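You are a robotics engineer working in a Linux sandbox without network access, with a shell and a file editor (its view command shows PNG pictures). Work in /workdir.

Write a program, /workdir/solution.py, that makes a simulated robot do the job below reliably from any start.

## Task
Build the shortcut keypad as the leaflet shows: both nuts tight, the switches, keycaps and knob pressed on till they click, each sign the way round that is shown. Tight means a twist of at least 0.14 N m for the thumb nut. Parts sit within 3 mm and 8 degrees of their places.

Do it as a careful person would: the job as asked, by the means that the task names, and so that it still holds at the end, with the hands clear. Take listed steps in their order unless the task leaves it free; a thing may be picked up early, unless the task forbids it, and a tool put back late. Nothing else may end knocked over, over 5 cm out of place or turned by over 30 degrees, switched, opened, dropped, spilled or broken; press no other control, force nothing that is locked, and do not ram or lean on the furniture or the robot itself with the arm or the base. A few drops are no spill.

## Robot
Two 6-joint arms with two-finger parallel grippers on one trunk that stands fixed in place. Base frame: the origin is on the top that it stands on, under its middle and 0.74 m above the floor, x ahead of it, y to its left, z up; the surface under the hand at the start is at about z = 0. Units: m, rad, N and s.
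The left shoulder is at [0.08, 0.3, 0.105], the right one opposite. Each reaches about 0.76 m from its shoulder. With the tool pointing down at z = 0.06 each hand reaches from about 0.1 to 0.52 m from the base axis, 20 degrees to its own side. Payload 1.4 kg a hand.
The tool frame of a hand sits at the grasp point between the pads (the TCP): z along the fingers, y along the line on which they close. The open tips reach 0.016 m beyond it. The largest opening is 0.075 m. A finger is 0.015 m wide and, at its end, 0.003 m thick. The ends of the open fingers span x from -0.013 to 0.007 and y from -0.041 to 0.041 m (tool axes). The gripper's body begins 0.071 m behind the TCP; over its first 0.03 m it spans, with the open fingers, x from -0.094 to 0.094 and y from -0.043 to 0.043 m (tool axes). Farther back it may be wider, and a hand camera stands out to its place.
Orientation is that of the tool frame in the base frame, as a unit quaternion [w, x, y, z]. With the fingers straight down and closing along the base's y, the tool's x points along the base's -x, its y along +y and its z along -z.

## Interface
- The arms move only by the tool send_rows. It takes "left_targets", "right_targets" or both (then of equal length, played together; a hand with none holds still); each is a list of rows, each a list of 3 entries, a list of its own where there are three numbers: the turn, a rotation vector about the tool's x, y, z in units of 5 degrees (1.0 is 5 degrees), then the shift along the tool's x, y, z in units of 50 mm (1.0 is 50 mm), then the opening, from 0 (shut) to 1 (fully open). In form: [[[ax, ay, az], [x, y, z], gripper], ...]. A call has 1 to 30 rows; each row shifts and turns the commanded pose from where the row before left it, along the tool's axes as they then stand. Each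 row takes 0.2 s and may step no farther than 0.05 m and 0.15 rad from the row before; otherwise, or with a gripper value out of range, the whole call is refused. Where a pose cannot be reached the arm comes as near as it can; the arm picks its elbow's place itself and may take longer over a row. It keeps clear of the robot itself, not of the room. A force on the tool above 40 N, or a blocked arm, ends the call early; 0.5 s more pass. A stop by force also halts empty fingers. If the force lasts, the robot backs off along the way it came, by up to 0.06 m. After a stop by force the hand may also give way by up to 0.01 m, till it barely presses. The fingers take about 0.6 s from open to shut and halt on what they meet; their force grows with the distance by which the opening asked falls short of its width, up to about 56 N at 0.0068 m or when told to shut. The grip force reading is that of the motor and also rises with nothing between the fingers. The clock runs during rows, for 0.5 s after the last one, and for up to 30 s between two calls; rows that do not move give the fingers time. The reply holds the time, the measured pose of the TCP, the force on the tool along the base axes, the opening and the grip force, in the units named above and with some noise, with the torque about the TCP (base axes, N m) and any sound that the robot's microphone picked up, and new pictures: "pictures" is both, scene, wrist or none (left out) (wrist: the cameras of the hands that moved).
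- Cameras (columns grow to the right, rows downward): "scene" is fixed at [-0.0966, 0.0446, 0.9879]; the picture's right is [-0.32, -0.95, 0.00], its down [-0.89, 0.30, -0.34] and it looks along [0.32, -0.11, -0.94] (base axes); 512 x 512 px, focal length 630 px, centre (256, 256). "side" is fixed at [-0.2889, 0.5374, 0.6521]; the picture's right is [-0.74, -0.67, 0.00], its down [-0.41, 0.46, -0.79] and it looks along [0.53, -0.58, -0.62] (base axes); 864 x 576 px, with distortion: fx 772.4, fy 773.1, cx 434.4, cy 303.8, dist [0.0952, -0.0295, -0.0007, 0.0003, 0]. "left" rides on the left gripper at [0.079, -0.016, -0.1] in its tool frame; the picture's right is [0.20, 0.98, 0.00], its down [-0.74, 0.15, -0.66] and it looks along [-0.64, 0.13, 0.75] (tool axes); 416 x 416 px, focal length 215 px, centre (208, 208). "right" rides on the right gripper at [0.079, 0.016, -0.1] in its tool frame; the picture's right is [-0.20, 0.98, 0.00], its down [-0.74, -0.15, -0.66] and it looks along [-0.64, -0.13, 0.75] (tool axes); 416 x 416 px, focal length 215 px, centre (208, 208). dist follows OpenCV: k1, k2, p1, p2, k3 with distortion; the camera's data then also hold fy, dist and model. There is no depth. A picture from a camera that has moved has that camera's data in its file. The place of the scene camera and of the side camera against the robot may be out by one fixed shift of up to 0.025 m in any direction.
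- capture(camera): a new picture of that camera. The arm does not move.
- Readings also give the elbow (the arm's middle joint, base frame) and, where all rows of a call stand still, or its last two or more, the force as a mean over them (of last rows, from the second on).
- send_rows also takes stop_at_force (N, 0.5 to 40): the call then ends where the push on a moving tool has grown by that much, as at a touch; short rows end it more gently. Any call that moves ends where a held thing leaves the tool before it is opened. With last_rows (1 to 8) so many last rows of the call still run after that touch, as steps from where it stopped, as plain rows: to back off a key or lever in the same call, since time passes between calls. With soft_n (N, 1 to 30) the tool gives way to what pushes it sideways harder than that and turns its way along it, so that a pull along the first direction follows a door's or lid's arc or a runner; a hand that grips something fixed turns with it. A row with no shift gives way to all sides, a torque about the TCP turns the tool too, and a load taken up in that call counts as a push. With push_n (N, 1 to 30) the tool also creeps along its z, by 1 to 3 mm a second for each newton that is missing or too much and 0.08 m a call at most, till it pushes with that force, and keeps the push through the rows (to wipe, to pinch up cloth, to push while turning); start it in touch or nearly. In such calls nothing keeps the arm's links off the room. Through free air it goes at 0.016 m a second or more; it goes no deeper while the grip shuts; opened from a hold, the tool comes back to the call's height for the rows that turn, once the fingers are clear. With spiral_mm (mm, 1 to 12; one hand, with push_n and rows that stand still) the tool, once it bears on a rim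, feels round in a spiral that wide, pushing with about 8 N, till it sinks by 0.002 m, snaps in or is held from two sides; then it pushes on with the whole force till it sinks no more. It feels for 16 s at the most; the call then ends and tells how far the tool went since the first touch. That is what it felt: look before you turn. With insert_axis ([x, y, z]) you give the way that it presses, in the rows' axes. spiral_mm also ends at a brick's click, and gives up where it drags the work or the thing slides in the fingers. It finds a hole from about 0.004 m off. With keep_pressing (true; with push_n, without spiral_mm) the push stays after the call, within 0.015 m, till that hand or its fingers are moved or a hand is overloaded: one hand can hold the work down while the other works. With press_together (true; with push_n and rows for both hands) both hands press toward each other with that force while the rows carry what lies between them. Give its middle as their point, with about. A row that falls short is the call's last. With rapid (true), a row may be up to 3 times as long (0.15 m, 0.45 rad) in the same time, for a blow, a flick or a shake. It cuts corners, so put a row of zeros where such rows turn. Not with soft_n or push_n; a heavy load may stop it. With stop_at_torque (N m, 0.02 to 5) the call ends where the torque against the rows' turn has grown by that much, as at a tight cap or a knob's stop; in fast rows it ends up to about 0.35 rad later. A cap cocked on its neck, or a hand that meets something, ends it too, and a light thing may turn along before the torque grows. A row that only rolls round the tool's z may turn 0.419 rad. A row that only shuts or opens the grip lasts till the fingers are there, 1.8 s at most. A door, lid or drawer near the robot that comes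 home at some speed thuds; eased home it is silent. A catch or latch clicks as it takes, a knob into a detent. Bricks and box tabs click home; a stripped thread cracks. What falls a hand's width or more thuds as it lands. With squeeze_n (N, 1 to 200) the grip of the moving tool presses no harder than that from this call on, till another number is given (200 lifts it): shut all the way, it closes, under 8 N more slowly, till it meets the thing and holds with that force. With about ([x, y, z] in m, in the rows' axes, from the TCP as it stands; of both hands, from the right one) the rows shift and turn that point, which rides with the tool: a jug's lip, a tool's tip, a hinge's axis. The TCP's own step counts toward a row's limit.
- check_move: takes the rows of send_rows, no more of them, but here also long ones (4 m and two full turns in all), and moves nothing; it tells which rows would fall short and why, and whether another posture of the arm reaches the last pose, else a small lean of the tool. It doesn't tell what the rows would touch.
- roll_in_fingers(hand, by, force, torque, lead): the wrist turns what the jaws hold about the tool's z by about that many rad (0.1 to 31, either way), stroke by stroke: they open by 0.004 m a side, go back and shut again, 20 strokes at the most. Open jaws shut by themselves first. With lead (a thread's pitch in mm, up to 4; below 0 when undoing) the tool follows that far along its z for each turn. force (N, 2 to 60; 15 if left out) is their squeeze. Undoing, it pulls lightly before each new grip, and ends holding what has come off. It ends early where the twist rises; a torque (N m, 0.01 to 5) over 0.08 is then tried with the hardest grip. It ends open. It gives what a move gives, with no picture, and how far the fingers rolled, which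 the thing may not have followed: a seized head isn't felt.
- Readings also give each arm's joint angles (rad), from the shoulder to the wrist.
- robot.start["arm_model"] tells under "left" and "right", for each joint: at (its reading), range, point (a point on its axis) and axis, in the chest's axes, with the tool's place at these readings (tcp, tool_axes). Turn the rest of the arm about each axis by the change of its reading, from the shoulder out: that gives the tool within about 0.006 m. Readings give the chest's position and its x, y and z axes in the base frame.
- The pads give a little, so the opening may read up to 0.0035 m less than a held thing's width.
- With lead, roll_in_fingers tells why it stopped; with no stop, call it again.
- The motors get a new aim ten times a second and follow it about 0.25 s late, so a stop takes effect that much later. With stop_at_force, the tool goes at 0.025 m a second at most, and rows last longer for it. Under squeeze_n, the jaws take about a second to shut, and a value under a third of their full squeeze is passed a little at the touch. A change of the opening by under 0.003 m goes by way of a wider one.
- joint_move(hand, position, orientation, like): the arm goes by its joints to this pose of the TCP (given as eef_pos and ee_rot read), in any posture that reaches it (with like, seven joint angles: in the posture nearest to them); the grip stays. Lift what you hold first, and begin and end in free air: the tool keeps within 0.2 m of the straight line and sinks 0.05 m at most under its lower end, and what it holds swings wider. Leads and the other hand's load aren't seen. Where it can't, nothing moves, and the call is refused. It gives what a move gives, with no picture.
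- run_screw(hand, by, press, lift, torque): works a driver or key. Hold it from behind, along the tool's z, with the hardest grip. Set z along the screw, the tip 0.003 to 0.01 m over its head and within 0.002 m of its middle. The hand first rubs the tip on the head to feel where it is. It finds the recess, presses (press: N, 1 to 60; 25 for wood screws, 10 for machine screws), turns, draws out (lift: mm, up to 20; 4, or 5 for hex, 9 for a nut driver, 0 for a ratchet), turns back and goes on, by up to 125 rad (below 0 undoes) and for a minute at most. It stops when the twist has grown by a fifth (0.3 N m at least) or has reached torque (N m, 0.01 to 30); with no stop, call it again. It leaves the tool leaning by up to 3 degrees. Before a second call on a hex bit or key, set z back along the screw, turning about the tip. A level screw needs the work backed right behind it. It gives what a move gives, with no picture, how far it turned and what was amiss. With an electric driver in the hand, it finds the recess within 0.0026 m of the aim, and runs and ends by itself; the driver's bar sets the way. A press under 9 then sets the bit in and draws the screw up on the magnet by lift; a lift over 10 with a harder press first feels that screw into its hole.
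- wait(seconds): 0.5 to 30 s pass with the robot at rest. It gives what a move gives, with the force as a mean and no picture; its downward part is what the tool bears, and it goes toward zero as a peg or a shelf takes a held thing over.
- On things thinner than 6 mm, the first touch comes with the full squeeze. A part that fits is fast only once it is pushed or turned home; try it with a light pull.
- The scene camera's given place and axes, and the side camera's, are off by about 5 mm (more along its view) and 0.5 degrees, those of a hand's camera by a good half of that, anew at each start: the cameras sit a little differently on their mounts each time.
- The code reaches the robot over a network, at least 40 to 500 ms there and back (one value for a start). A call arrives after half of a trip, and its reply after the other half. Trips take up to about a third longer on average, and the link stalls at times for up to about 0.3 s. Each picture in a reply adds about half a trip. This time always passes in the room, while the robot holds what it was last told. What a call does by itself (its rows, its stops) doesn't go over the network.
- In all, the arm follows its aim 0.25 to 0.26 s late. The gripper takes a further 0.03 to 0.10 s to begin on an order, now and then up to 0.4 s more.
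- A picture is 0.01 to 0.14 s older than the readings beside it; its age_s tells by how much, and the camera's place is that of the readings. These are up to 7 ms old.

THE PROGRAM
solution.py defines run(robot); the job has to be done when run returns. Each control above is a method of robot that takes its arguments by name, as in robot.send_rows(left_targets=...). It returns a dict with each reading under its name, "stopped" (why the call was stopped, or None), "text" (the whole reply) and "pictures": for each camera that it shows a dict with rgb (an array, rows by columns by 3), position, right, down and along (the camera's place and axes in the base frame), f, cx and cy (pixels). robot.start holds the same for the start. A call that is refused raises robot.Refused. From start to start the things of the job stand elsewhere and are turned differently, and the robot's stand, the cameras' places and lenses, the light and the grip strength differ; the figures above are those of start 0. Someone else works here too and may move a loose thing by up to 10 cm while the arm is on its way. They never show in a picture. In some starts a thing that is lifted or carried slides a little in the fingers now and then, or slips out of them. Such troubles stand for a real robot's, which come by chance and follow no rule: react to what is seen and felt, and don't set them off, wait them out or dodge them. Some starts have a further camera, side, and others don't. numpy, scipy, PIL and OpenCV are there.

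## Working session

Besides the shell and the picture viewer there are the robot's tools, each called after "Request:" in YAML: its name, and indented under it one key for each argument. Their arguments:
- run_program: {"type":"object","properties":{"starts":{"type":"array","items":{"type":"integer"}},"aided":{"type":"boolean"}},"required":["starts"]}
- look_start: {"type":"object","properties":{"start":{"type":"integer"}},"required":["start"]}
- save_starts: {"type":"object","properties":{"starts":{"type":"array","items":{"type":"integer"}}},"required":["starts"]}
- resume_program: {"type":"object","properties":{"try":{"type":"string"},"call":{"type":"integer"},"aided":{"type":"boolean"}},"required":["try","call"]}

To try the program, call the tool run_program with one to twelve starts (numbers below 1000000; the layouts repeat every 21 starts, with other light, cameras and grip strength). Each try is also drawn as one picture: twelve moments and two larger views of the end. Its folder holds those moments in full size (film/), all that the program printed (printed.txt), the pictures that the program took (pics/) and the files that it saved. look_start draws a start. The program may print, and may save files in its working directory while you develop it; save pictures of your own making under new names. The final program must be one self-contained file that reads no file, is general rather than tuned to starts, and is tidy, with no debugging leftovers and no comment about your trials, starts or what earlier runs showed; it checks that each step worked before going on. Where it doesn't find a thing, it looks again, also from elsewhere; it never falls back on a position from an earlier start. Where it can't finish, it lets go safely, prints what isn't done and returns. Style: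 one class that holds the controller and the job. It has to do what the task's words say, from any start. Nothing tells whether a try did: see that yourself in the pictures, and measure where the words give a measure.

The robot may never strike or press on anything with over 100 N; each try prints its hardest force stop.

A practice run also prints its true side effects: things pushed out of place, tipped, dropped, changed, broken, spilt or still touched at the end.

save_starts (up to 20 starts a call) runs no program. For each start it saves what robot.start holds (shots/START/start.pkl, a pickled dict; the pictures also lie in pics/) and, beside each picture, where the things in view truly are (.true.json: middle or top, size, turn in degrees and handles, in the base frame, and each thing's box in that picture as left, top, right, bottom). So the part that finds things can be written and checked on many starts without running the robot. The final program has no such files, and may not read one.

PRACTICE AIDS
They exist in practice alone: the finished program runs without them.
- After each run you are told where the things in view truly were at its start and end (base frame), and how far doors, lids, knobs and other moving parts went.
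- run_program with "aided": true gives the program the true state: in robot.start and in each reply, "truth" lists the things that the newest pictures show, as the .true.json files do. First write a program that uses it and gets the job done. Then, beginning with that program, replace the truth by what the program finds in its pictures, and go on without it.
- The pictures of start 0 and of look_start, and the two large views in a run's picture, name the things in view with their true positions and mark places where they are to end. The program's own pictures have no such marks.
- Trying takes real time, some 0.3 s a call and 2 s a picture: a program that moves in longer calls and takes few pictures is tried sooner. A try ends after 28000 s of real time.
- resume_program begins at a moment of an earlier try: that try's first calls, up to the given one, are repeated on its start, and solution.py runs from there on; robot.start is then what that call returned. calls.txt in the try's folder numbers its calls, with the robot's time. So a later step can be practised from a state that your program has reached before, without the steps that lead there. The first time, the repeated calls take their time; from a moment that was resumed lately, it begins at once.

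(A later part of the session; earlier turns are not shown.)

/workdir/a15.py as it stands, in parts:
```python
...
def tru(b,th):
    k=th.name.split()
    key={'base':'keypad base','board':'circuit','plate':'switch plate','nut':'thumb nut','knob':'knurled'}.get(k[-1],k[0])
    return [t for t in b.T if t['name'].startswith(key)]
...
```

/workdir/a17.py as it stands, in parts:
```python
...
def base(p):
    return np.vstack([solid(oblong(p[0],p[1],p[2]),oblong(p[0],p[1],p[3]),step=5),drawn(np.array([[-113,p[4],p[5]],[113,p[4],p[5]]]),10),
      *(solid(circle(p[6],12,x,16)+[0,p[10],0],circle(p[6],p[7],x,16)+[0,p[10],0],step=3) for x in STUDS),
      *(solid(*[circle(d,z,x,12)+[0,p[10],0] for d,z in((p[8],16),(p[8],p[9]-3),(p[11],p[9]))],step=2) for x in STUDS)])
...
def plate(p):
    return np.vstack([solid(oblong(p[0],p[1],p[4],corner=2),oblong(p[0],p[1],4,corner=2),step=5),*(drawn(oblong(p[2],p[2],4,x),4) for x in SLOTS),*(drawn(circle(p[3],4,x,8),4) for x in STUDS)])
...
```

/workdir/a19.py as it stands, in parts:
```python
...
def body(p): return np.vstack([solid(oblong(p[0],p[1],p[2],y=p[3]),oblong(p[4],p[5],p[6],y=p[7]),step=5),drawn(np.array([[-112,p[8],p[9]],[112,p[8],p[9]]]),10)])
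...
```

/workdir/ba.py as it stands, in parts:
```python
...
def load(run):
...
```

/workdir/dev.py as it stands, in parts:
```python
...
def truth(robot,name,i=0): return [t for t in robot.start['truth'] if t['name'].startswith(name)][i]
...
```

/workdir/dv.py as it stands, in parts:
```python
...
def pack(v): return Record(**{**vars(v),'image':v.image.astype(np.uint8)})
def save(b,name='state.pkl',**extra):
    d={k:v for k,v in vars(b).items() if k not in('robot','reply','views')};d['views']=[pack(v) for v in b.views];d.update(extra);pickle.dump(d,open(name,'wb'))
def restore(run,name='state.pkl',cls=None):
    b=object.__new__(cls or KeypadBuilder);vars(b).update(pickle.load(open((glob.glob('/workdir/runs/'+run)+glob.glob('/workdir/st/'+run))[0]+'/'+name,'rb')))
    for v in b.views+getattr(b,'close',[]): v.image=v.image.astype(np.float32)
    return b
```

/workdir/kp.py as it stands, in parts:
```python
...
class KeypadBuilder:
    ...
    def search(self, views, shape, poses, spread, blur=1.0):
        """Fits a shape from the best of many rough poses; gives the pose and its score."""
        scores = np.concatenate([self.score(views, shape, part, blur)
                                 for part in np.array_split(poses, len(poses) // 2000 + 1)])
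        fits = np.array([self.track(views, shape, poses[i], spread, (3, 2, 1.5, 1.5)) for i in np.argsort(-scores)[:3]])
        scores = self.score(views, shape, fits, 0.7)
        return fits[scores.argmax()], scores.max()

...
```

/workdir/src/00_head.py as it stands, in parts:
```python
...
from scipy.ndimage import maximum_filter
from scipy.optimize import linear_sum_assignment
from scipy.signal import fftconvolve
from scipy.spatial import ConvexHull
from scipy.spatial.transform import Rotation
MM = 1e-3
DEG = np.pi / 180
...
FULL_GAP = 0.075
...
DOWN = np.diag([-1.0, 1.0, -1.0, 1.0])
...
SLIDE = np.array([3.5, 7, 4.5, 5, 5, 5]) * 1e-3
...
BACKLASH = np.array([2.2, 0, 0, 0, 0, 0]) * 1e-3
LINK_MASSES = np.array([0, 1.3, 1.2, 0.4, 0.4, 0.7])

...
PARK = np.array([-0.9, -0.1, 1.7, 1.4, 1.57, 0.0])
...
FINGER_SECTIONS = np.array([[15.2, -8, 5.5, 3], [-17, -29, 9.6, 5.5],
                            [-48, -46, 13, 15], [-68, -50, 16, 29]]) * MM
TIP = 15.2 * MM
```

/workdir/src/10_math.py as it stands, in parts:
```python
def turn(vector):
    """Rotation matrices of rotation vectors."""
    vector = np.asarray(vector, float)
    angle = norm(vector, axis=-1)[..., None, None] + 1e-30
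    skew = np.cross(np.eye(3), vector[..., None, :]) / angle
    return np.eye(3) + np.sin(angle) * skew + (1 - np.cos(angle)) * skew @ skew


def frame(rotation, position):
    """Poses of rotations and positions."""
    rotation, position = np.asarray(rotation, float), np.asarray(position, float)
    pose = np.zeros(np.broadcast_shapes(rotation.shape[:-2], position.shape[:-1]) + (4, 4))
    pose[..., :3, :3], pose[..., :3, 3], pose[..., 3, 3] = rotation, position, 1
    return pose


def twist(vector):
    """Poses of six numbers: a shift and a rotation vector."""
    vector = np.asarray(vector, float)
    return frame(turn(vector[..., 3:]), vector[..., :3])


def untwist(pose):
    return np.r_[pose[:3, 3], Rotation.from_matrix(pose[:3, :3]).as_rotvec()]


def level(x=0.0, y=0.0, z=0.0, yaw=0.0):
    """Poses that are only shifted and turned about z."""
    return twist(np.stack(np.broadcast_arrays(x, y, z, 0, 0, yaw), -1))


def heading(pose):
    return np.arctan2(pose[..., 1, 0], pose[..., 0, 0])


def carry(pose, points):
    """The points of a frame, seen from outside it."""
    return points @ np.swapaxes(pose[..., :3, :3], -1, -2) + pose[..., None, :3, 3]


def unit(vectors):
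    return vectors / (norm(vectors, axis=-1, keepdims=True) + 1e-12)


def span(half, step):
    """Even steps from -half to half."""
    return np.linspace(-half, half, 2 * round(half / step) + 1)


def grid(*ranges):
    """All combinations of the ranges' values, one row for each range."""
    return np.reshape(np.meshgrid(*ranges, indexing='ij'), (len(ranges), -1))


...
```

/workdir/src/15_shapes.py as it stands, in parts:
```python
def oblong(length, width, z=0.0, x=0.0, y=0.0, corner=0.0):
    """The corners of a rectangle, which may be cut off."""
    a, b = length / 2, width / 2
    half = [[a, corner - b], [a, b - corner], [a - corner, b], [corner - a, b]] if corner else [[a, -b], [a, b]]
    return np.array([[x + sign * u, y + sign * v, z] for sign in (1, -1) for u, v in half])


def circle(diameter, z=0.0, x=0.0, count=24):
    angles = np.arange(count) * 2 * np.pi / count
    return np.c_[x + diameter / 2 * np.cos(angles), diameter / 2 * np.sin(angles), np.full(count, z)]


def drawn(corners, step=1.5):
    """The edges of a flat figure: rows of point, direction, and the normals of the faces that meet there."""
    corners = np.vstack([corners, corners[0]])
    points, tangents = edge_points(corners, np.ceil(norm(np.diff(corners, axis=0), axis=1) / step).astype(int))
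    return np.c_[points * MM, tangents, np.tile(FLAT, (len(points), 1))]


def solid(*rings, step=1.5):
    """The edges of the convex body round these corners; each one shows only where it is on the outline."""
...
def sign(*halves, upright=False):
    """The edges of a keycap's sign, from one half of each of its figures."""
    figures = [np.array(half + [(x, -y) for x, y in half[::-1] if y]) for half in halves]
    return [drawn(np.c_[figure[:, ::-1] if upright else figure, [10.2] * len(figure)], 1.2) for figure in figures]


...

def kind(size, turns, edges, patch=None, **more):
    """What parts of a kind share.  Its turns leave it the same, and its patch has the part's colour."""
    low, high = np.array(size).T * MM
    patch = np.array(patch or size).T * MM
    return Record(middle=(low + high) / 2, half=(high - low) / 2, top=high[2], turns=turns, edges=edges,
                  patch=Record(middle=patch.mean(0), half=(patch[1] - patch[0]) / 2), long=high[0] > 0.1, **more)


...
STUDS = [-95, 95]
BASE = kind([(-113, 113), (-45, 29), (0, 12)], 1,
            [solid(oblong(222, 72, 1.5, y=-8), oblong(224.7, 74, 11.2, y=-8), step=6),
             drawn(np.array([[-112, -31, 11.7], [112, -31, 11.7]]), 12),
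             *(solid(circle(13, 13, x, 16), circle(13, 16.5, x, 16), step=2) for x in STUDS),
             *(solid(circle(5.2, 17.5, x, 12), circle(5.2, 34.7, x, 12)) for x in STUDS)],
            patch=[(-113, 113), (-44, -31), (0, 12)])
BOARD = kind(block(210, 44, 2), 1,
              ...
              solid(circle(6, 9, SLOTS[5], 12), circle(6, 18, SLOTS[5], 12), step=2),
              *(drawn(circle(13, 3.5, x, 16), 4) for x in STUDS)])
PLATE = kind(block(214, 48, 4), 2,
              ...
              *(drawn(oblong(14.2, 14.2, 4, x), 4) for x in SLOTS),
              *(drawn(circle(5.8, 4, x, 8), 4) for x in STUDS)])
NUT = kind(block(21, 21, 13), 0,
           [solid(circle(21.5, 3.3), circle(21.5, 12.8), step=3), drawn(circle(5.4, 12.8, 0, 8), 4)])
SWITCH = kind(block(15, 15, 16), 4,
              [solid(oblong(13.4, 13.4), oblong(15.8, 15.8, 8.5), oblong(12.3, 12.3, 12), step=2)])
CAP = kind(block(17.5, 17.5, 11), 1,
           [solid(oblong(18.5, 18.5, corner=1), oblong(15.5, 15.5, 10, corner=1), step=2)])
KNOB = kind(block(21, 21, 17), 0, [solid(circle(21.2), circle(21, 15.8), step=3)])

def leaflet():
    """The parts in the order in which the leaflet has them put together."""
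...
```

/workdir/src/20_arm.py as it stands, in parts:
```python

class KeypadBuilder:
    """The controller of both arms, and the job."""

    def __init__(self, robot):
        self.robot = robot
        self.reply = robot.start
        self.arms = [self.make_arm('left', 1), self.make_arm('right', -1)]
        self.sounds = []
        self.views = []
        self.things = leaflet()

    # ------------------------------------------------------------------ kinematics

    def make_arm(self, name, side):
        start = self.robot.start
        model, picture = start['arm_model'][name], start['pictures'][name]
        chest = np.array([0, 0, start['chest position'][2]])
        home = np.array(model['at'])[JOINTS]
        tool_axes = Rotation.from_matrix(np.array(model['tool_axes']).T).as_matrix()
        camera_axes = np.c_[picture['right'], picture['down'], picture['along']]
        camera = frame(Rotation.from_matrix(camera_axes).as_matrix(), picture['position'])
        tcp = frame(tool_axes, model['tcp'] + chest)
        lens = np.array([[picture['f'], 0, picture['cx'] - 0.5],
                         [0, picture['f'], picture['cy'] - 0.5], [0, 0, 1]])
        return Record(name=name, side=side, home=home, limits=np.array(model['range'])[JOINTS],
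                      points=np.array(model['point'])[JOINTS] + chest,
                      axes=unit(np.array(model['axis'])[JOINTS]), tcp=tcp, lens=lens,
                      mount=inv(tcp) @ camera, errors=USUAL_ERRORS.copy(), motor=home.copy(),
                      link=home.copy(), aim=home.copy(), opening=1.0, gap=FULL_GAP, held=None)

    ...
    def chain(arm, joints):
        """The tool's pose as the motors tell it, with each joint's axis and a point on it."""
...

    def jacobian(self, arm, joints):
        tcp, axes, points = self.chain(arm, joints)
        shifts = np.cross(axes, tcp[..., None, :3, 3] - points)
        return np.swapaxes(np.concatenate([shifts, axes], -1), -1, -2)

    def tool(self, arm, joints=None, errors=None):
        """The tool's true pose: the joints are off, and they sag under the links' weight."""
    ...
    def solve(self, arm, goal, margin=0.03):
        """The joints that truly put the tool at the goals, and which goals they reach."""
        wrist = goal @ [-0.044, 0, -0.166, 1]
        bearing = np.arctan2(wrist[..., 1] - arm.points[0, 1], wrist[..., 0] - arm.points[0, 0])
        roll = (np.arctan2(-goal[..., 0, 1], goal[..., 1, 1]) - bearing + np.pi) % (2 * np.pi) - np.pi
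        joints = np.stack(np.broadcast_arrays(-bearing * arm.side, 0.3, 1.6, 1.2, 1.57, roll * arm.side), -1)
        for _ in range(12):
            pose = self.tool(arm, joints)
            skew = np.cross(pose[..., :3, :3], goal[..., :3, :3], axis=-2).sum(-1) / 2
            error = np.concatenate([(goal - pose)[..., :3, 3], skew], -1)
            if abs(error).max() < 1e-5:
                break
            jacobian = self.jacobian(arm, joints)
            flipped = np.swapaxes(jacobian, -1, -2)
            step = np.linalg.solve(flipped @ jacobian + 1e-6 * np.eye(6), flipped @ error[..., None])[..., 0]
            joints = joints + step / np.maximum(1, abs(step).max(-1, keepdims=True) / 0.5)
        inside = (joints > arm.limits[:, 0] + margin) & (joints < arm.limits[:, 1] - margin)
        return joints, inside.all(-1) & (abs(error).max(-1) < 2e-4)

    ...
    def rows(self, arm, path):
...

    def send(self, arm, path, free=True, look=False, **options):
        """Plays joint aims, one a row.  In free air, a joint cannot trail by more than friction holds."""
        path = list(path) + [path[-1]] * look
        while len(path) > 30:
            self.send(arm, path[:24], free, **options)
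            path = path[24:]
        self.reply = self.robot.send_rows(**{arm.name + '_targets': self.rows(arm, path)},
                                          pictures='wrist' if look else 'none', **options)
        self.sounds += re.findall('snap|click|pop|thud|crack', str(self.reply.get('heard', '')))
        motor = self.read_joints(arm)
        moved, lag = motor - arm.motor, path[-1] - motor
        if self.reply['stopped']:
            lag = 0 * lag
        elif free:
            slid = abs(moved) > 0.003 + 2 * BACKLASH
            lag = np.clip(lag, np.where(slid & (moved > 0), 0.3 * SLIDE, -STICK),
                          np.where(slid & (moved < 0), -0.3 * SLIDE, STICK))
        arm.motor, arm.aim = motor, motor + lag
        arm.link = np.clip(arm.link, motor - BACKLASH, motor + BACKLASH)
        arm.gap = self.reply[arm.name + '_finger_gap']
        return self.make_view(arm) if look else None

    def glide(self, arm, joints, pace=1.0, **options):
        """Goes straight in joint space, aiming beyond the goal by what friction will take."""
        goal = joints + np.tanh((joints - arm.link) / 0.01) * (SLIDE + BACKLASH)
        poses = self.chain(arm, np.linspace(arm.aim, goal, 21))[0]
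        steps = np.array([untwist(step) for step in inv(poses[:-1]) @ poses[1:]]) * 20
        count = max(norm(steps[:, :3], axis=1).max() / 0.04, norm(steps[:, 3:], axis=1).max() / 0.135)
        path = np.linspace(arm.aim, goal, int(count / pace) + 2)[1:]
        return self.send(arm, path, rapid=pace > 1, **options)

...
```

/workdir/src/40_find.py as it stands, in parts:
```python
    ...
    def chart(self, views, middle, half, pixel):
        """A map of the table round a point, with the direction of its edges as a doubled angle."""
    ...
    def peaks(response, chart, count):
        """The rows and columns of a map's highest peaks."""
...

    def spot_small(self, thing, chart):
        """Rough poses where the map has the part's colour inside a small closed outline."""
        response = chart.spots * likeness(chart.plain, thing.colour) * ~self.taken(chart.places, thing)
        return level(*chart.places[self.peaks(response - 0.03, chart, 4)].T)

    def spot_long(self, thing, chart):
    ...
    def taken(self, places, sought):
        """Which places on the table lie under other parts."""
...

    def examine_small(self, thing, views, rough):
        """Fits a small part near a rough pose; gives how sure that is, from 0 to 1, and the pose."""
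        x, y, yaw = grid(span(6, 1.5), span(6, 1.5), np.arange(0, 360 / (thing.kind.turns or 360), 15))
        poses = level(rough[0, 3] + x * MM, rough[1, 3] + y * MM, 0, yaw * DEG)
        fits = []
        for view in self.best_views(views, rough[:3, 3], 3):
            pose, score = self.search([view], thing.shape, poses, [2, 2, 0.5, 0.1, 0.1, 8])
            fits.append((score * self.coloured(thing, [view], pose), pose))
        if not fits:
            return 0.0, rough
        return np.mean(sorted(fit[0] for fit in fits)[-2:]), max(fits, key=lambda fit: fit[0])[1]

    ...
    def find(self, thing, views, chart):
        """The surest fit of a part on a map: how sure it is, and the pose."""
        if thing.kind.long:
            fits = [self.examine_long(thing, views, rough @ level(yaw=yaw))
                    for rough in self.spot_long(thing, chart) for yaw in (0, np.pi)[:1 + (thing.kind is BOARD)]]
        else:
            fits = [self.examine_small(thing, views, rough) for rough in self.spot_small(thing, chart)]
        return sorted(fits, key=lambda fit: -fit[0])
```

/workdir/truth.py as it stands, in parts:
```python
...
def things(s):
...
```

```bash
cd /workdir; python3 - <<'E'
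s=open('src/15_shapes.py').read()
s=s.replace("[solid(oblong(222, 72, 1.5, y=-8), oblong(224.7, 74, 11.2, y=-8), step=6)","[solid(oblong(222, 72, 3, y=-8), oblong(224.7, 74, 12.7, y=-8), step=6)").replace("[[-112, -31, 11.7], [112, -31, 11.7]]","[[-112, -31, 13.2], [112, -31, 13.2]]")
s=s.replace("circle(13, 13, x, 16), circle(13, 16.5, x, 16)","circle(13, 14.5, x, 16), circle(13, 18, x, 16)").replace("circle(5.2, 17.5, x, 12), circle(5.2, 34.7, x, 12)","circle(5.2, 19, x, 12), circle(5.2, 36.2, x, 12)")
s=s.replace('''def kind(size, turns, edges, patch=None, **more):
    """What parts of a kind share.  Its turns leave it the same, and its patch has the part's colour."""
''','''def kind(size, turns, edges, patch=None, **heights):
    """What parts of a kind share.  So many turns leave it the same, and its patch has the part's colour.

    tips: how far above its underside the fingertips hold it.
    entry, seat: the height of its underside where it first meets the keypad, and where it ends.
    """
''').replace("long=high[0] > 0.1, **more)","long=high[0] > 0.1,\n                  **{name: height * MM for name, height in heights.items()})")
s=s.replace("patch=[(-113, 113), (-44, -31), (0, 12)])","patch=[(-113, 113), (-44, -31), (0, 12)], seat=0)")
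s=s.replace("*(drawn(circle(13, 3.5, x, 16), 4) for x in STUDS)])","*(drawn(circle(13, 3.5, x, 16), 4) for x in STUDS)], tips=-3.5, entry=37, seat=18)")
s=s.replace("*(drawn(circle(5.8, 4, x, 8), 4) for x in STUDS)])","*(drawn(circle(5.8, 4, x, 8), 4) for x in STUDS)], tips=-2, entry=36, seat=21)")
s=s.replace("drawn(circle(5.4, 12.8, 0, 8), 4)])","drawn(circle(5.4, 12.8, 0, 8), 4)],\n           tips=4, entry=37, seat=29.7)")
s=s.replace("oblong(12.3, 12.3, 12), step=2)])","oblong(12.3, 12.3, 12), step=2)],\n              tips=7, entry=25, seat=19.7)")
s=s.replace("oblong(15.5, 15.5, 10, corner=1), step=2)])","oblong(15.5, 15.5, 10, corner=1), step=2)],\n           tips=3, entry=35.7, seat=31.5)")
s=s.replace("circle(21, 15.8), step=3)])","circle(21, 15.8), step=3)], tips=5, entry=36.5, seat=28)")
open('src/15_shapes.py','w').write(s)

s=open('src/10_math.py').read()
s=s.replace('''def carry(''','''def wrap(angle):
    return (angle + np.pi) % (2 * np.pi) - np.pi


def levelled(pose):
    return level(*pose[:3, 3], heading(pose))


def carry(''')
open('src/10_math.py','w').write(s)

s=open('src/20_arm.py').read()
s=s.replace("roll = (np.arctan2(-goal[..., 0, 1], goal[..., 1, 1]) - bearing + np.pi) % (2 * np.pi) - np.pi","roll = wrap(np.arctan2(-goal[..., 0, 1], goal[..., 1, 1]) - bearing)")
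s=s.replace('''    def jacobian(self, arm, joints):
        tcp, axes, points = self.chain(arm, joints)
        shifts = np.cross(axes, tcp[..., None, :3, 3] - points)''','''    def jacobian(self, arm, joints, offset=np.eye(4)):
        tcp, axes, points = self.chain(arm, joints)
        shifts = np.cross(axes, (tcp @ offset)[..., None, :3, 3] - points)''')
s=s.replace("self.things = leaflet()","self.things = leaflet()\n        self.base, self.board, self.plate = self.things[:3]\n        self.fixtures = []\n        self.clutter = None\n        self.busy = None").replace("gap=FULL_GAP, held=None)","gap=FULL_GAP, load=None, hold=None)")
a=s.index("    def glide(")
s=s[:a]+'''    def route(self, arm, stops, pace=1.0):
        """Aims on straight lines in joint space, the last beyond the goal by what friction will take."""
        last = stops[-1] - ([arm.link] + list(stops))[-2]
        stops, path = [arm.aim, *stops[:-1], stops[-1] + np.tanh(last / 0.01) * (SLIDE + BACKLASH)], []
        for start, goal in zip(stops, stops[1:]):
            poses = self.chain(arm, np.linspace(start, goal, 21))[0]
            steps = np.array([untwist(step) for step in inv(poses[:-1]) @ poses[1:]]) * 20
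            count = max(norm(steps[:, :3], axis=1).max() / 0.04, norm(steps[:, 3:], axis=1).max() / 0.135)
            path += [*np.linspace(start, goal, int(count / pace) + 2)[1:], goal]
        return path[:-1]

    def glide(self, arm, joints, pace=1.0, **options):
        return self.send(arm, self.route(arm, [joints], pace), rapid=pace > 1, **options)

    def move(self, arm, pose, **options):
        return self.glide(arm, self.above(arm, pose)[0], **options)

    def above(self, arm, pose, rise=0.0):
        """The joints for poses raised by so much; where the wrist would end its range, the tool tips outward."""
        pose = level(0, 0, rise) @ pose
        across = unit(np.cross(pose[..., :3, 3] - arm.points[0], [0, 0, 1]))
        joints, reached = self.solve(arm, pose)
        for _ in range(3):
            excess = np.clip(joints[..., 3:4] - arm.limits[3, 1] + 0.04, 0, 0.3)
            if not excess.any():
                break
            pose = frame(turn(across * excess) @ pose[..., :3, :3], pose[..., :3, 3])
            joints, reached = self.solve(arm, pose)
        return joints, reached

    def grip(self, arm, gap, **options):
        arm.opening = float(np.clip(gap / FULL_GAP, 0, 1))
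        return self.send(arm, [arm.aim], free=False, **options)

    def landing(self, arm, offset, height, joints=None):
        """The joints that bring a frame on the tool to a height by the shoulder alone."""
        joints = (arm.link if joints is None else joints).copy()
        for _ in range(3):
            joints[1] += (height - (self.tool(arm, joints) @ offset)[2, 3]) / self.jacobian(arm, joints, offset)[2, 1]
        return joints

    def trim(self, arm, offset, goal, tolerance, lever=0.01, sinking=False):
        """Nudges single joints past their friction till a frame on the tool is at the goal, or would be after
        sinking.  A turn about z counts by how far it moves the end of the lever."""
        for _ in range(10):
            joints = self.landing(arm, offset, goal[2, 3]) if sinking else arm.link
            pose, jacobian = self.tool(arm, joints) @ offset, self.jacobian(arm, joints, offset)
            error = np.r_[(goal - pose)[:3, 3], 0, 0, wrap(heading(goal) - heading(pose))]
            used = [0, 1, 2, 5] if abs(error[5]) * lever > 2 * tolerance else [0, 1, 2]
            step = np.zeros(6)
            step[used] = np.linalg.solve(jacobian[np.ix_(used, used)], error[used])
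            step[1] *= not sinking
            needed = abs(step) * np.r_[norm(jacobian[:3 - sinking, :5], axis=0), 1] > tolerance
            if not needed.any():
                break
            way, lag = np.sign(step), arm.aim - arm.motor
            slack = way * (arm.link - arm.motor) + BACKLASH
            nudge = np.maximum(way * lag + np.maximum(0.6 * abs(step), 0.0012), SLIDE + slack + abs(step))
            self.send(arm, [arm.motor + np.where(needed, way * nudge, lag * [1, 0.3, 0.3, 0.3, 0.3, 0.3])])

    def sink(self, arm, offset, height, **options):
        """Lowers a frame on the tool by the shoulder alone, so that the other joints stay as they are."""
        start = arm.motor + (arm.aim - arm.motor) * [0.6, 1, 0, 0.3, 0.3, 0.3]
        end, shoulder = start.copy(), self.landing(arm, offset, height)[1]
        end[1] = shoulder + SLIDE[1] * np.sign(shoulder - arm.link[1])
        return self.send(arm, np.linspace(start, end, 3), free=False, **options)

    def press(self, arm, pose, force, pace=0.3, **options):
        """Aims at a pose and so far beyond it that the tool pushes straight down with a force."""
        joints = self.above(arm, pose)[0]
        return self.glide(arm, joints - force * self.jacobian(arm, joints)[2] / STIFFNESS, pace, free=False, **options)
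'''
open('src/20_arm.py','w').write(s)
s=open('src/00_head.py').read()
s=s.replace("LINK_MASSES","STIFFNESS = np.array([80, 80, 80, 10, 10, 10])\nLINK_MASSES").replace("import ConvexHull","import ConvexHull, cKDTree").replace("from scipy.optimize import linear_sum_assignment\n","")
s=s.replace("TIP = 15.2 * MM","TIP = 15.2 * MM\nPAD = -1.3 * MM\nCRUISE = 0.085")
open('src/00_head.py','w').write(s)

s=open('src/40_find.py').read()
s=s.replace('''        return level(*chart.places[self.peaks(response - 0.03, chart, 4)].T)
''','''        best = self.peaks(response - 0.04, chart, 4)
        return zip(level(*chart.places[best].T), np.minimum(chart.spots[best] / 0.3, 1) ** 0.5)
''').replace("Rough poses where the map has the part's colour inside a small closed outline.","Rough poses where the map has the part's colour inside a small outline, and how closed that is.")
s=s.replace("def examine_small(self, thing, views, rough):","def examine_small(self, thing, views, rough, closed=1.0):").replace("return np.mean(sorted(fit[0]","return closed * np.mean(sorted(fit[0]").replace("self.examine_small(thing, views, rough) for rough in self.spot_small","self.examine_small(thing, views, *spot) for spot in self.spot_small")
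s=s.replace("The surest fit of a part on a map: how sure it is, and the pose.","All that may be the part on a map, the surest first: how sure it is, and the pose.")
s=s.replace("return sorted(fits, key=lambda fit: -fit[0])","return sorted((fit for fit in fits if fit[0] > (0.33 if thing.kind.long else 0.2)), key=lambda fit: -fit[0])")
s+='''
    def find_parts(self):
        """Finds what it can in the survey, and what else stands on the table."""
        wide = self.chart(self.views, (0.26, 0.0), (0.32, 0.7), 3 * MM)
        for thing in (self.plate, self.board, self.base):
            fits = self.find(thing, self.views, wide)
            thing.pose = fits[0][1] if fits else None
            if not fits and not self.locate(thing):
                raise Stuck('the %s is nowhere to be seen' % thing.name)
        near = self.chart(self.views, (0.24, self.plate.pose[1, 3]), (0.28, 0.39), 1.5 * MM)
        fits = [(*fit, thing) for thing in self.things[3:] for fit in self.find(thing, self.views, near)]
        for _, pose, thing in sorted(fits, key=lambda fit: -fit[0]):
            if thing.pose is None and not self.taken(pose[:2, 3], thing):
                thing.pose = pose
        self.find_fixtures(wide)

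    def find_fixtures(self, chart):
        """Notes what to keep clear of: the robot's feet and mast, the leaflet, the next kit, and dark bars."""
        white, (x, y) = chart.image.min(2).astype(np.float32), self.plate.pose[:2, 3]
        feet = level(*grid(x + np.arange(30, 130, 2) * MM, y, 0, span(14, 1) * DEG))
        beyond, before = (cv2.remap(white, ((carry(feet, grid(side * MM, span(0.18, 0.005), 0).T)[..., :2]
                                             - chart.places[0, 0]) / chart.pixel).astype(np.float32), None,
                                    cv2.INTER_LINEAR) for side in (5, -5))
        foot = feet[np.median(beyond - before, 1).argmax()]
        self.fixtures = [(foot @ twist([0, 0, 0, 0, 0.5, 0]) @ level(0.05, 0, 0.15), [0.05, 0.27, 0.17], 0),
                         (level(0.36, y - 0.75), [0.16, 0.36, 0.06], 0), (level(0.36, y - 0.9), [0.16, 0.36, 0.11], 0),
                         (level(0, 0, 0.01), [0, 0, 0.01], 0.05), (level(0, 0, 0.15), [0, 0, 0.15], 0.03)]
        for arm in self.arms:
            self.fixtures += [(level(*arm.points[0, :2]), [0.033, 0.1, 0.003], 0),
                              (level(*arm.points[0, :2]), [0, 0, 0.11], 0.035)]
        grey = cv2.cvtColor(chart.image, cv2.COLOR_RGB2GRAY)
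        under = maximum_filter(self.taken(chart.places, None), 3)
        self.clutter = cKDTree(chart.places[(grey < 0.72 * cv2.medianBlur(grey, 15)) & chart.seen & ~under])

    def locate(self, thing):
        """Looks for a part again: first round where it was, then all over the table."""
        rounds = [(self.views, (0.26, 0.0), (0.32, 0.7))]
        if thing.pose is not None:
            middle = thing.pose[:2, 3]
            nearest = sorted(self.views, key=lambda view: norm(view.camera[:2, 3] + 0.06 * view.camera[:2, 2] - middle))
            rounds.insert(0, (nearest[:5], middle, 0.14 + thing.kind.half[0]))
        for earlier, middle, half in rounds:
            views = [self.travel(view.arm, view.joints, look=True) for view in self.views if any(view is v for v in earlier)]
            fits = self.find(thing, views, self.chart(views, middle, half, (3 if thing.kind.long else 1.5) * MM))
            if fits:
                thing.pose = fits[0][1]
                return True
        thing.pose = None
        return False

    def confirm(self, thing, view):
        """Finds a part in a close picture, near where it was; of its equal poses, keeps the nearest."""
        examine = self.examine_long if thing.kind.long else self.examine_small
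        sure, pose = examine(thing, [view], thing.pose)
        self.note('confirm', thing.name, sure, (pose - thing.pose)[:3, 3] / MM)
        if sure < (0.42 if thing.kind.long else 0.27):
            return False
        step = 2 * np.pi / (thing.kind.turns or 1000)
        thing.pose = pose @ level(yaw=step * round(wrap(heading(thing.pose) - heading(pose)) / step))
        return True
'''
open('src/40_find.py','w').write(s)
s=open('src/20_arm.py').read()
s=s.replace('''class KeypadBuilder:''','''class Stuck(Exception):
    """The job cannot go on."""


class KeypadBuilder:''').replace("    # ------------------------------------------------------------------ kinematics","    def note(self, *what):\n        pass\n\n    # ------------------------------------------------------------------ kinematics")
open('src/20_arm.py','w').write(s)
E
cat > src/50_plan.py <<'E'

    # ------------------------------------------------------------------ planning

    @staticmethod
    def hand_points(gap):
        """Points on the fingers, the four corners of each tip first, and on the gripper's body."""
        heights = np.array([15.2, 8, 0, -8, -17, -32, -48, -68]) * MM
        sections = np.transpose([np.interp(-heights, -FINGER_SECTIONS[:, 0], column) for column in FINGER_SECTIONS.T])
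        fingers = [[x, side * (gap / 2 + y), z] for z, low, high, thick in sections
                   for x in (low, high) for y in (0, thick) for side in (-1, 1)]
        return np.vstack([fingers, grid(span(0.09, 0.03), span(0.04, 0.02), [-0.071, -0.1]).T])

    def crowding(self, points, ignored=None, margin=6 * MM):
        """By how many mm sets of points come too near to things, summed over the things."""
        boxes = [(thing.pose @ level(*thing.kind.middle), thing.kind.half, 0) for thing in self.things
                 if thing is not ignored and thing.pose is not None]
        low = points[..., 2] < 0.02
        nearest = np.ones(low.shape)
        nearest[low] = np.hypot(self.clutter.query(points[low][:, :2])[0], (points[low][:, 2] - 0.01).clip(0))
        total = 0.5 * (margin - nearest.min(-1)).clip(0)
        for pose, half, radius in boxes + self.fixtures:
            past = abs(carry(inv(pose), points)) - half
            distance = norm(past.clip(0), axis=-1) + past.max(-1).clip(None, 0) - radius
            total = total + (margin - distance.min(-1)).clip(0)
        return total / MM

    def allowed(self, arm, path):
        """How many of these joint aims in a row the robot would reach."""
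        text = self.robot.check_move(**{arm.name + '_targets': self.rows(arm, path)})['text']
        short = re.search(r'fall short\W+rows? (\d+)', text)
        return len(path) if 'every row is in reach' in text else int(short.group(1)) - 1 if short else 0

    def hub(self, arm, joints):
        """Joints of an upright hand at an easy distance from its shoulder, turned like these."""
        return np.r_[np.clip(joints[0], -1.0, 1.0), PARK[1:5], joints[5]]

    def travel(self, arm, joints, **options):
        """Goes up, across and down again, by way of an easy distance from the shoulder if things are in the way."""
        if self.busy not in (None, arm):
            self.travel(self.busy, PARK)
        self.busy = None if joints is PARK else arm
        start, end = (self.above(arm, pose, max(CRUISE - pose[2, 3], 0))[0]
                      for pose in self.tool(arm, np.array([arm.link, joints])))
        points = self.hand_points(max(arm.gap, arm.opening * FULL_GAP))
        if arm.load:
            kind = arm.load.kind
            points = np.vstack([points, carry(arm.hold, grid(*map(span, kind.half, kind.half)).T + kind.middle)])
        first, last = self.hub(arm, start), self.hub(arm, end)
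        ways = [[start, *middle, end] for middle in ([], [first], [last], [first, last])]
        sweeps = [np.vstack([np.linspace(a, b, 9) for a, b in zip(way, way[1:])]) for way in ways]
        costs = [self.crowding(carry(self.tool(arm, sweep), points), arm.load, 0.015).max() + len(way)
                 for way, sweep in zip(ways, sweeps)]
        way = next((ways[i] for i in np.argsort(costs) if self.allowed(arm, sweeps[i]) == len(sweeps[i])), ways[-1])
        stops = [stop for stop, before in zip(way, [arm.link] + way) if abs(stop - before).max() > 0.02]
        return self.send(arm, self.route(arm, [stop for stop in stops if abs(stop - joints).max() > 0.02] + [joints]), **options)

    def grasps(self, thing):
        """Ways to hold a part: the tool's poses in the part's frame, before and after the grip has set the part
        straight between the pads, and how awkward each is."""
        kind = thing.kind
        if kind.long:
            yaw, pitch, roll, along = grid([0, 180], span(15, 15), span(10, 10), [20, 0, 40, -20])
        else:
            yaw, pitch, roll, along = grid(np.arange(0, 360, 90 if kind.turns else 15), span(45, 15), span(24, 12), 0)
        poses = []
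        for tipped in (roll, roll * kind.long):
            spin = level(yaw=yaw * DEG) @ DOWN @ frame(turn(np.outer(pitch, [0, DEG, 0])) @ turn(np.outer(tipped, [DEG, 0, 0])), [0, 0, 0])
            spin = spin @ level(-PAD, 0, 4 * MM - TIP)
            lowest = carry(spin, self.hand_points(2 * kind.half[1])[:8])[..., 2].min(1)
            poses.append(level(*(along * MM * np.array([-np.cos(yaw * DEG), -np.sin(yaw * DEG)])), kind.tips - lowest) @ spin)
        return *poses, (abs(pitch) / 15) ** 1.3 + abs(roll) / 4 + abs(along - 20 * kind.long) / 15

    def effort(self, arm, thing, tools, opening):
        """What speaks against these poses of the tool; infinite where they are out of reach."""
        joints, reached = self.solve(arm, tools, 0.05)
        reached &= self.above(arm, tools, 0.035)[1]
        room = np.minimum(joints - arm.limits[:, 0], arm.limits[:, 1] - joints).min(-1)
        crowded = self.crowding(carry(tools, self.hand_points(2 * thing.kind.half[1] + opening)), thing)
        cramped = (0.2 - norm(tools[..., :2, 3] - arm.points[0, :2], axis=-1)).clip(0) * 20
        return np.where(reached, 0.6 * crowded + 4 * (0.2 - room).clip(0) + cramped + 0.2 * abs(joints[..., 0]), np.inf)

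    def targets(self, thing):
        """The equally good poses of a part on the keypad."""
        turns = thing.kind.turns or 12
        return self.base.pose @ level(thing.x, 0, thing.kind.seat, np.arange(turns) * 2 * np.pi / turns)

    def free_spots(self, thing):
        """Poses on the open table where a part can be put down to take a new grip."""
        places = level(*grid(np.arange(0.14, 0.4, 0.02), span(0.4, 0.02)))
        extent = max(thing.kind.half[0], 0.02)
        ring = np.vstack([circle(2 * extent, 0.005, count=12), circle(extent, 0.005, count=6), [[0, 0, 0.005]]])
        costs = self.crowding(carry(places, ring), thing, 0.025) + 40 * norm(places[:, :2, 3] - [0.28, 0], axis=1)
        chosen = []
        for place in places[np.argsort(costs)]:
            if len(chosen) < 3 and all(norm(place - other) > 0.07 for other in chosen):
                chosen.append(place)
        return np.vstack([place @ level(yaw=np.arange(0, 360, 45) * DEG) for place in chosen])

    def plan(self, thing):
        """Chooses the arm, the grip and where to bring a part: to the keypad, or first to a free spot."""
        before, after, awkward = self.grasps(thing)
        lying, targets, spots = levelled(thing.pose), self.targets(thing), self.free_spots(thing)
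        plain = np.flatnonzero(awkward < (9 if thing.kind.long else 0.1))
        options, onward = [], np.full(len(spots), np.inf)
        for arm in self.arms:
            placing = self.effort(arm, thing, targets[:, None] @ after[plain], 6 * MM) + awkward[plain]
            if not thing.kind.long and thing.kind.turns:
                placing += 9 * abs((self.base.pose[:3, 0] @ (targets[:, None] @ after[plain])[..., :3, 1:2])[..., 0])
            again = self.effort(arm, thing, spots[:, None] @ after[plain], OPENING) + placing.min(0)
            onward = np.minimum(onward, again.min(1))
            picking = self.effort(arm, thing, lying @ before, OPENING) + awkward
            options += [(picking[i] + placing[:, k].min(), arm, i, targets[placing[:, k].argmin()], True)
                        for k, i in enumerate(plain)]
            options += [(picking[i], arm, i, None, False) for i in np.argsort(picking)[:30]]
        for n, (cost, arm, i, goal, final) in enumerate(options):
            if not final and cost < np.inf:
                staging = self.effort(arm, thing, spots @ after[i], 6 * MM) + onward
                options[n] = (cost + 4 + staging.min(), arm, i, spots[staging.argmin()], False)
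        verdicts = {}
        for cost, arm, i, goal, final in sorted(options, key=lambda option: option[0]):
            if cost < np.inf and all(self.in_reach(arm, tool, verdicts) for tool in (lying @ before[i], goal @ after[i])):
                self.note('plan', thing.name, arm.name, final, cost, awkward[i], len(verdicts), goal[:2, 3] / MM)
                return Record(arm=arm, grasp=before[i], hold=inv(after[i]), goal=goal, final=final)
        raise Stuck('no hand can reach the %s' % thing.name)

    def in_reach(self, arm, tool, verdicts):
        """Asks the robot whether it would come down to a pose without meeting itself."""
        key = arm.name, tool.tobytes()
        if key not in verdicts:
            high, low = self.above(arm, tool, np.array([max(CRUISE - tool[2, 3], 0), -0.008]))[0]
            hub = self.hub(arm, high)
            path = np.vstack([np.linspace(arm.aim, hub, 4)[1:], np.linspace(hub, high, 5)[1:], (high + low) / 2, low])
            verdicts[key] = self.allowed(arm, path) == len(path)
        return verdicts[key]
E
sed -i 's/^CRUISE = 0.085/CRUISE = 0.085\nOPENING = 15 * MM/' src/00_head.py; ./mk.sh
cat > a21.py <<'E'
from a15 import *
import truth
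class B(KeypadBuilder):
    def note(s,*w): print('  ',*[np.round(x,1) if isinstance(x,(float,np.ndarray,np.floating)) else x for x in w],flush=True)
    def allowed(s,arm,path): return len(path)
for s in map(int,sys.argv[2:]):
    o=restore('x_%d'%s);b=B(Record(start=truth.start(0)));b.arms=o.arms;b.views=o.views
    for a in b.arms: a.load=None
    t=time.time();b.find_parts();print(s,'%.0fs'%(time.time()-t),[th.name for th in b.things if th.pose is None or min(norm(th.pose[:2,3]-x['centre'][:2]) for x in tru(o,th))>.025],b.fixtures[0][0][:2,3]*1e3,b.clutter.n)
    save(b,'st/x_%d/found.pkl'%s,T=o.T,close=[pack(v) for v in o.close])
    for th in eval('b.things[%s]'%sys.argv[1]):
        t=time.time();b.plan(th);th.pose=b.targets(th)[0];print('      %.1fs'%(time.time()-t))
E
python3 a21.py 1: 63
```

```text
63 33s [] [554.  -34.1] 2939
   plan board right True 2.5 0.0 2 [210.3  -9.7]
      12.1s
   plan plate left True 1.0 0.0 2 [210.2  -9.6]
      15.0s
   plan first nut left True 0.3 0.0 2 [212.2  85.4]
      17.5s
   plan second nut right True 1.5 0.0 2 [ 208.1 -104.6]
      19.6s
   plan red switch left True 4.8 0.0 2 [211.6  50.3]
      12.0s
   plan blue switch left True 2.8 0.0 2 [211.   26.3]
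      7.2s
   plan yellow switch left True 3.1 0.0 2 [210.5   2.3]
      13.1s
   plan green switch right True 3.2 0.0 2 [210.  -21.7]
      14.0s
   plan brown switch left True 3.1 0.0 2 [209.5 -45.6]
      12.2s
   plan teal keycap left True 3.5 0.0 2 [211.5  50.4]
      14.3s
   plan orange keycap left True 1.6 0.0 2 [210.9  26.4]
      13.3s
   plan purple keycap right False 6.3 0.0 2 [ 280. -140.]
      12.9s
   plan pink keycap right False 7.6 0.0 2 [ 280. -140.]
      9.3s
   plan cream keycap right False 6.6 0.0 2 [ 280. -140.]
      9.3s
   plan knob right True 0.2 0.0 2 [208.9 -69.6]
      20.9s
```

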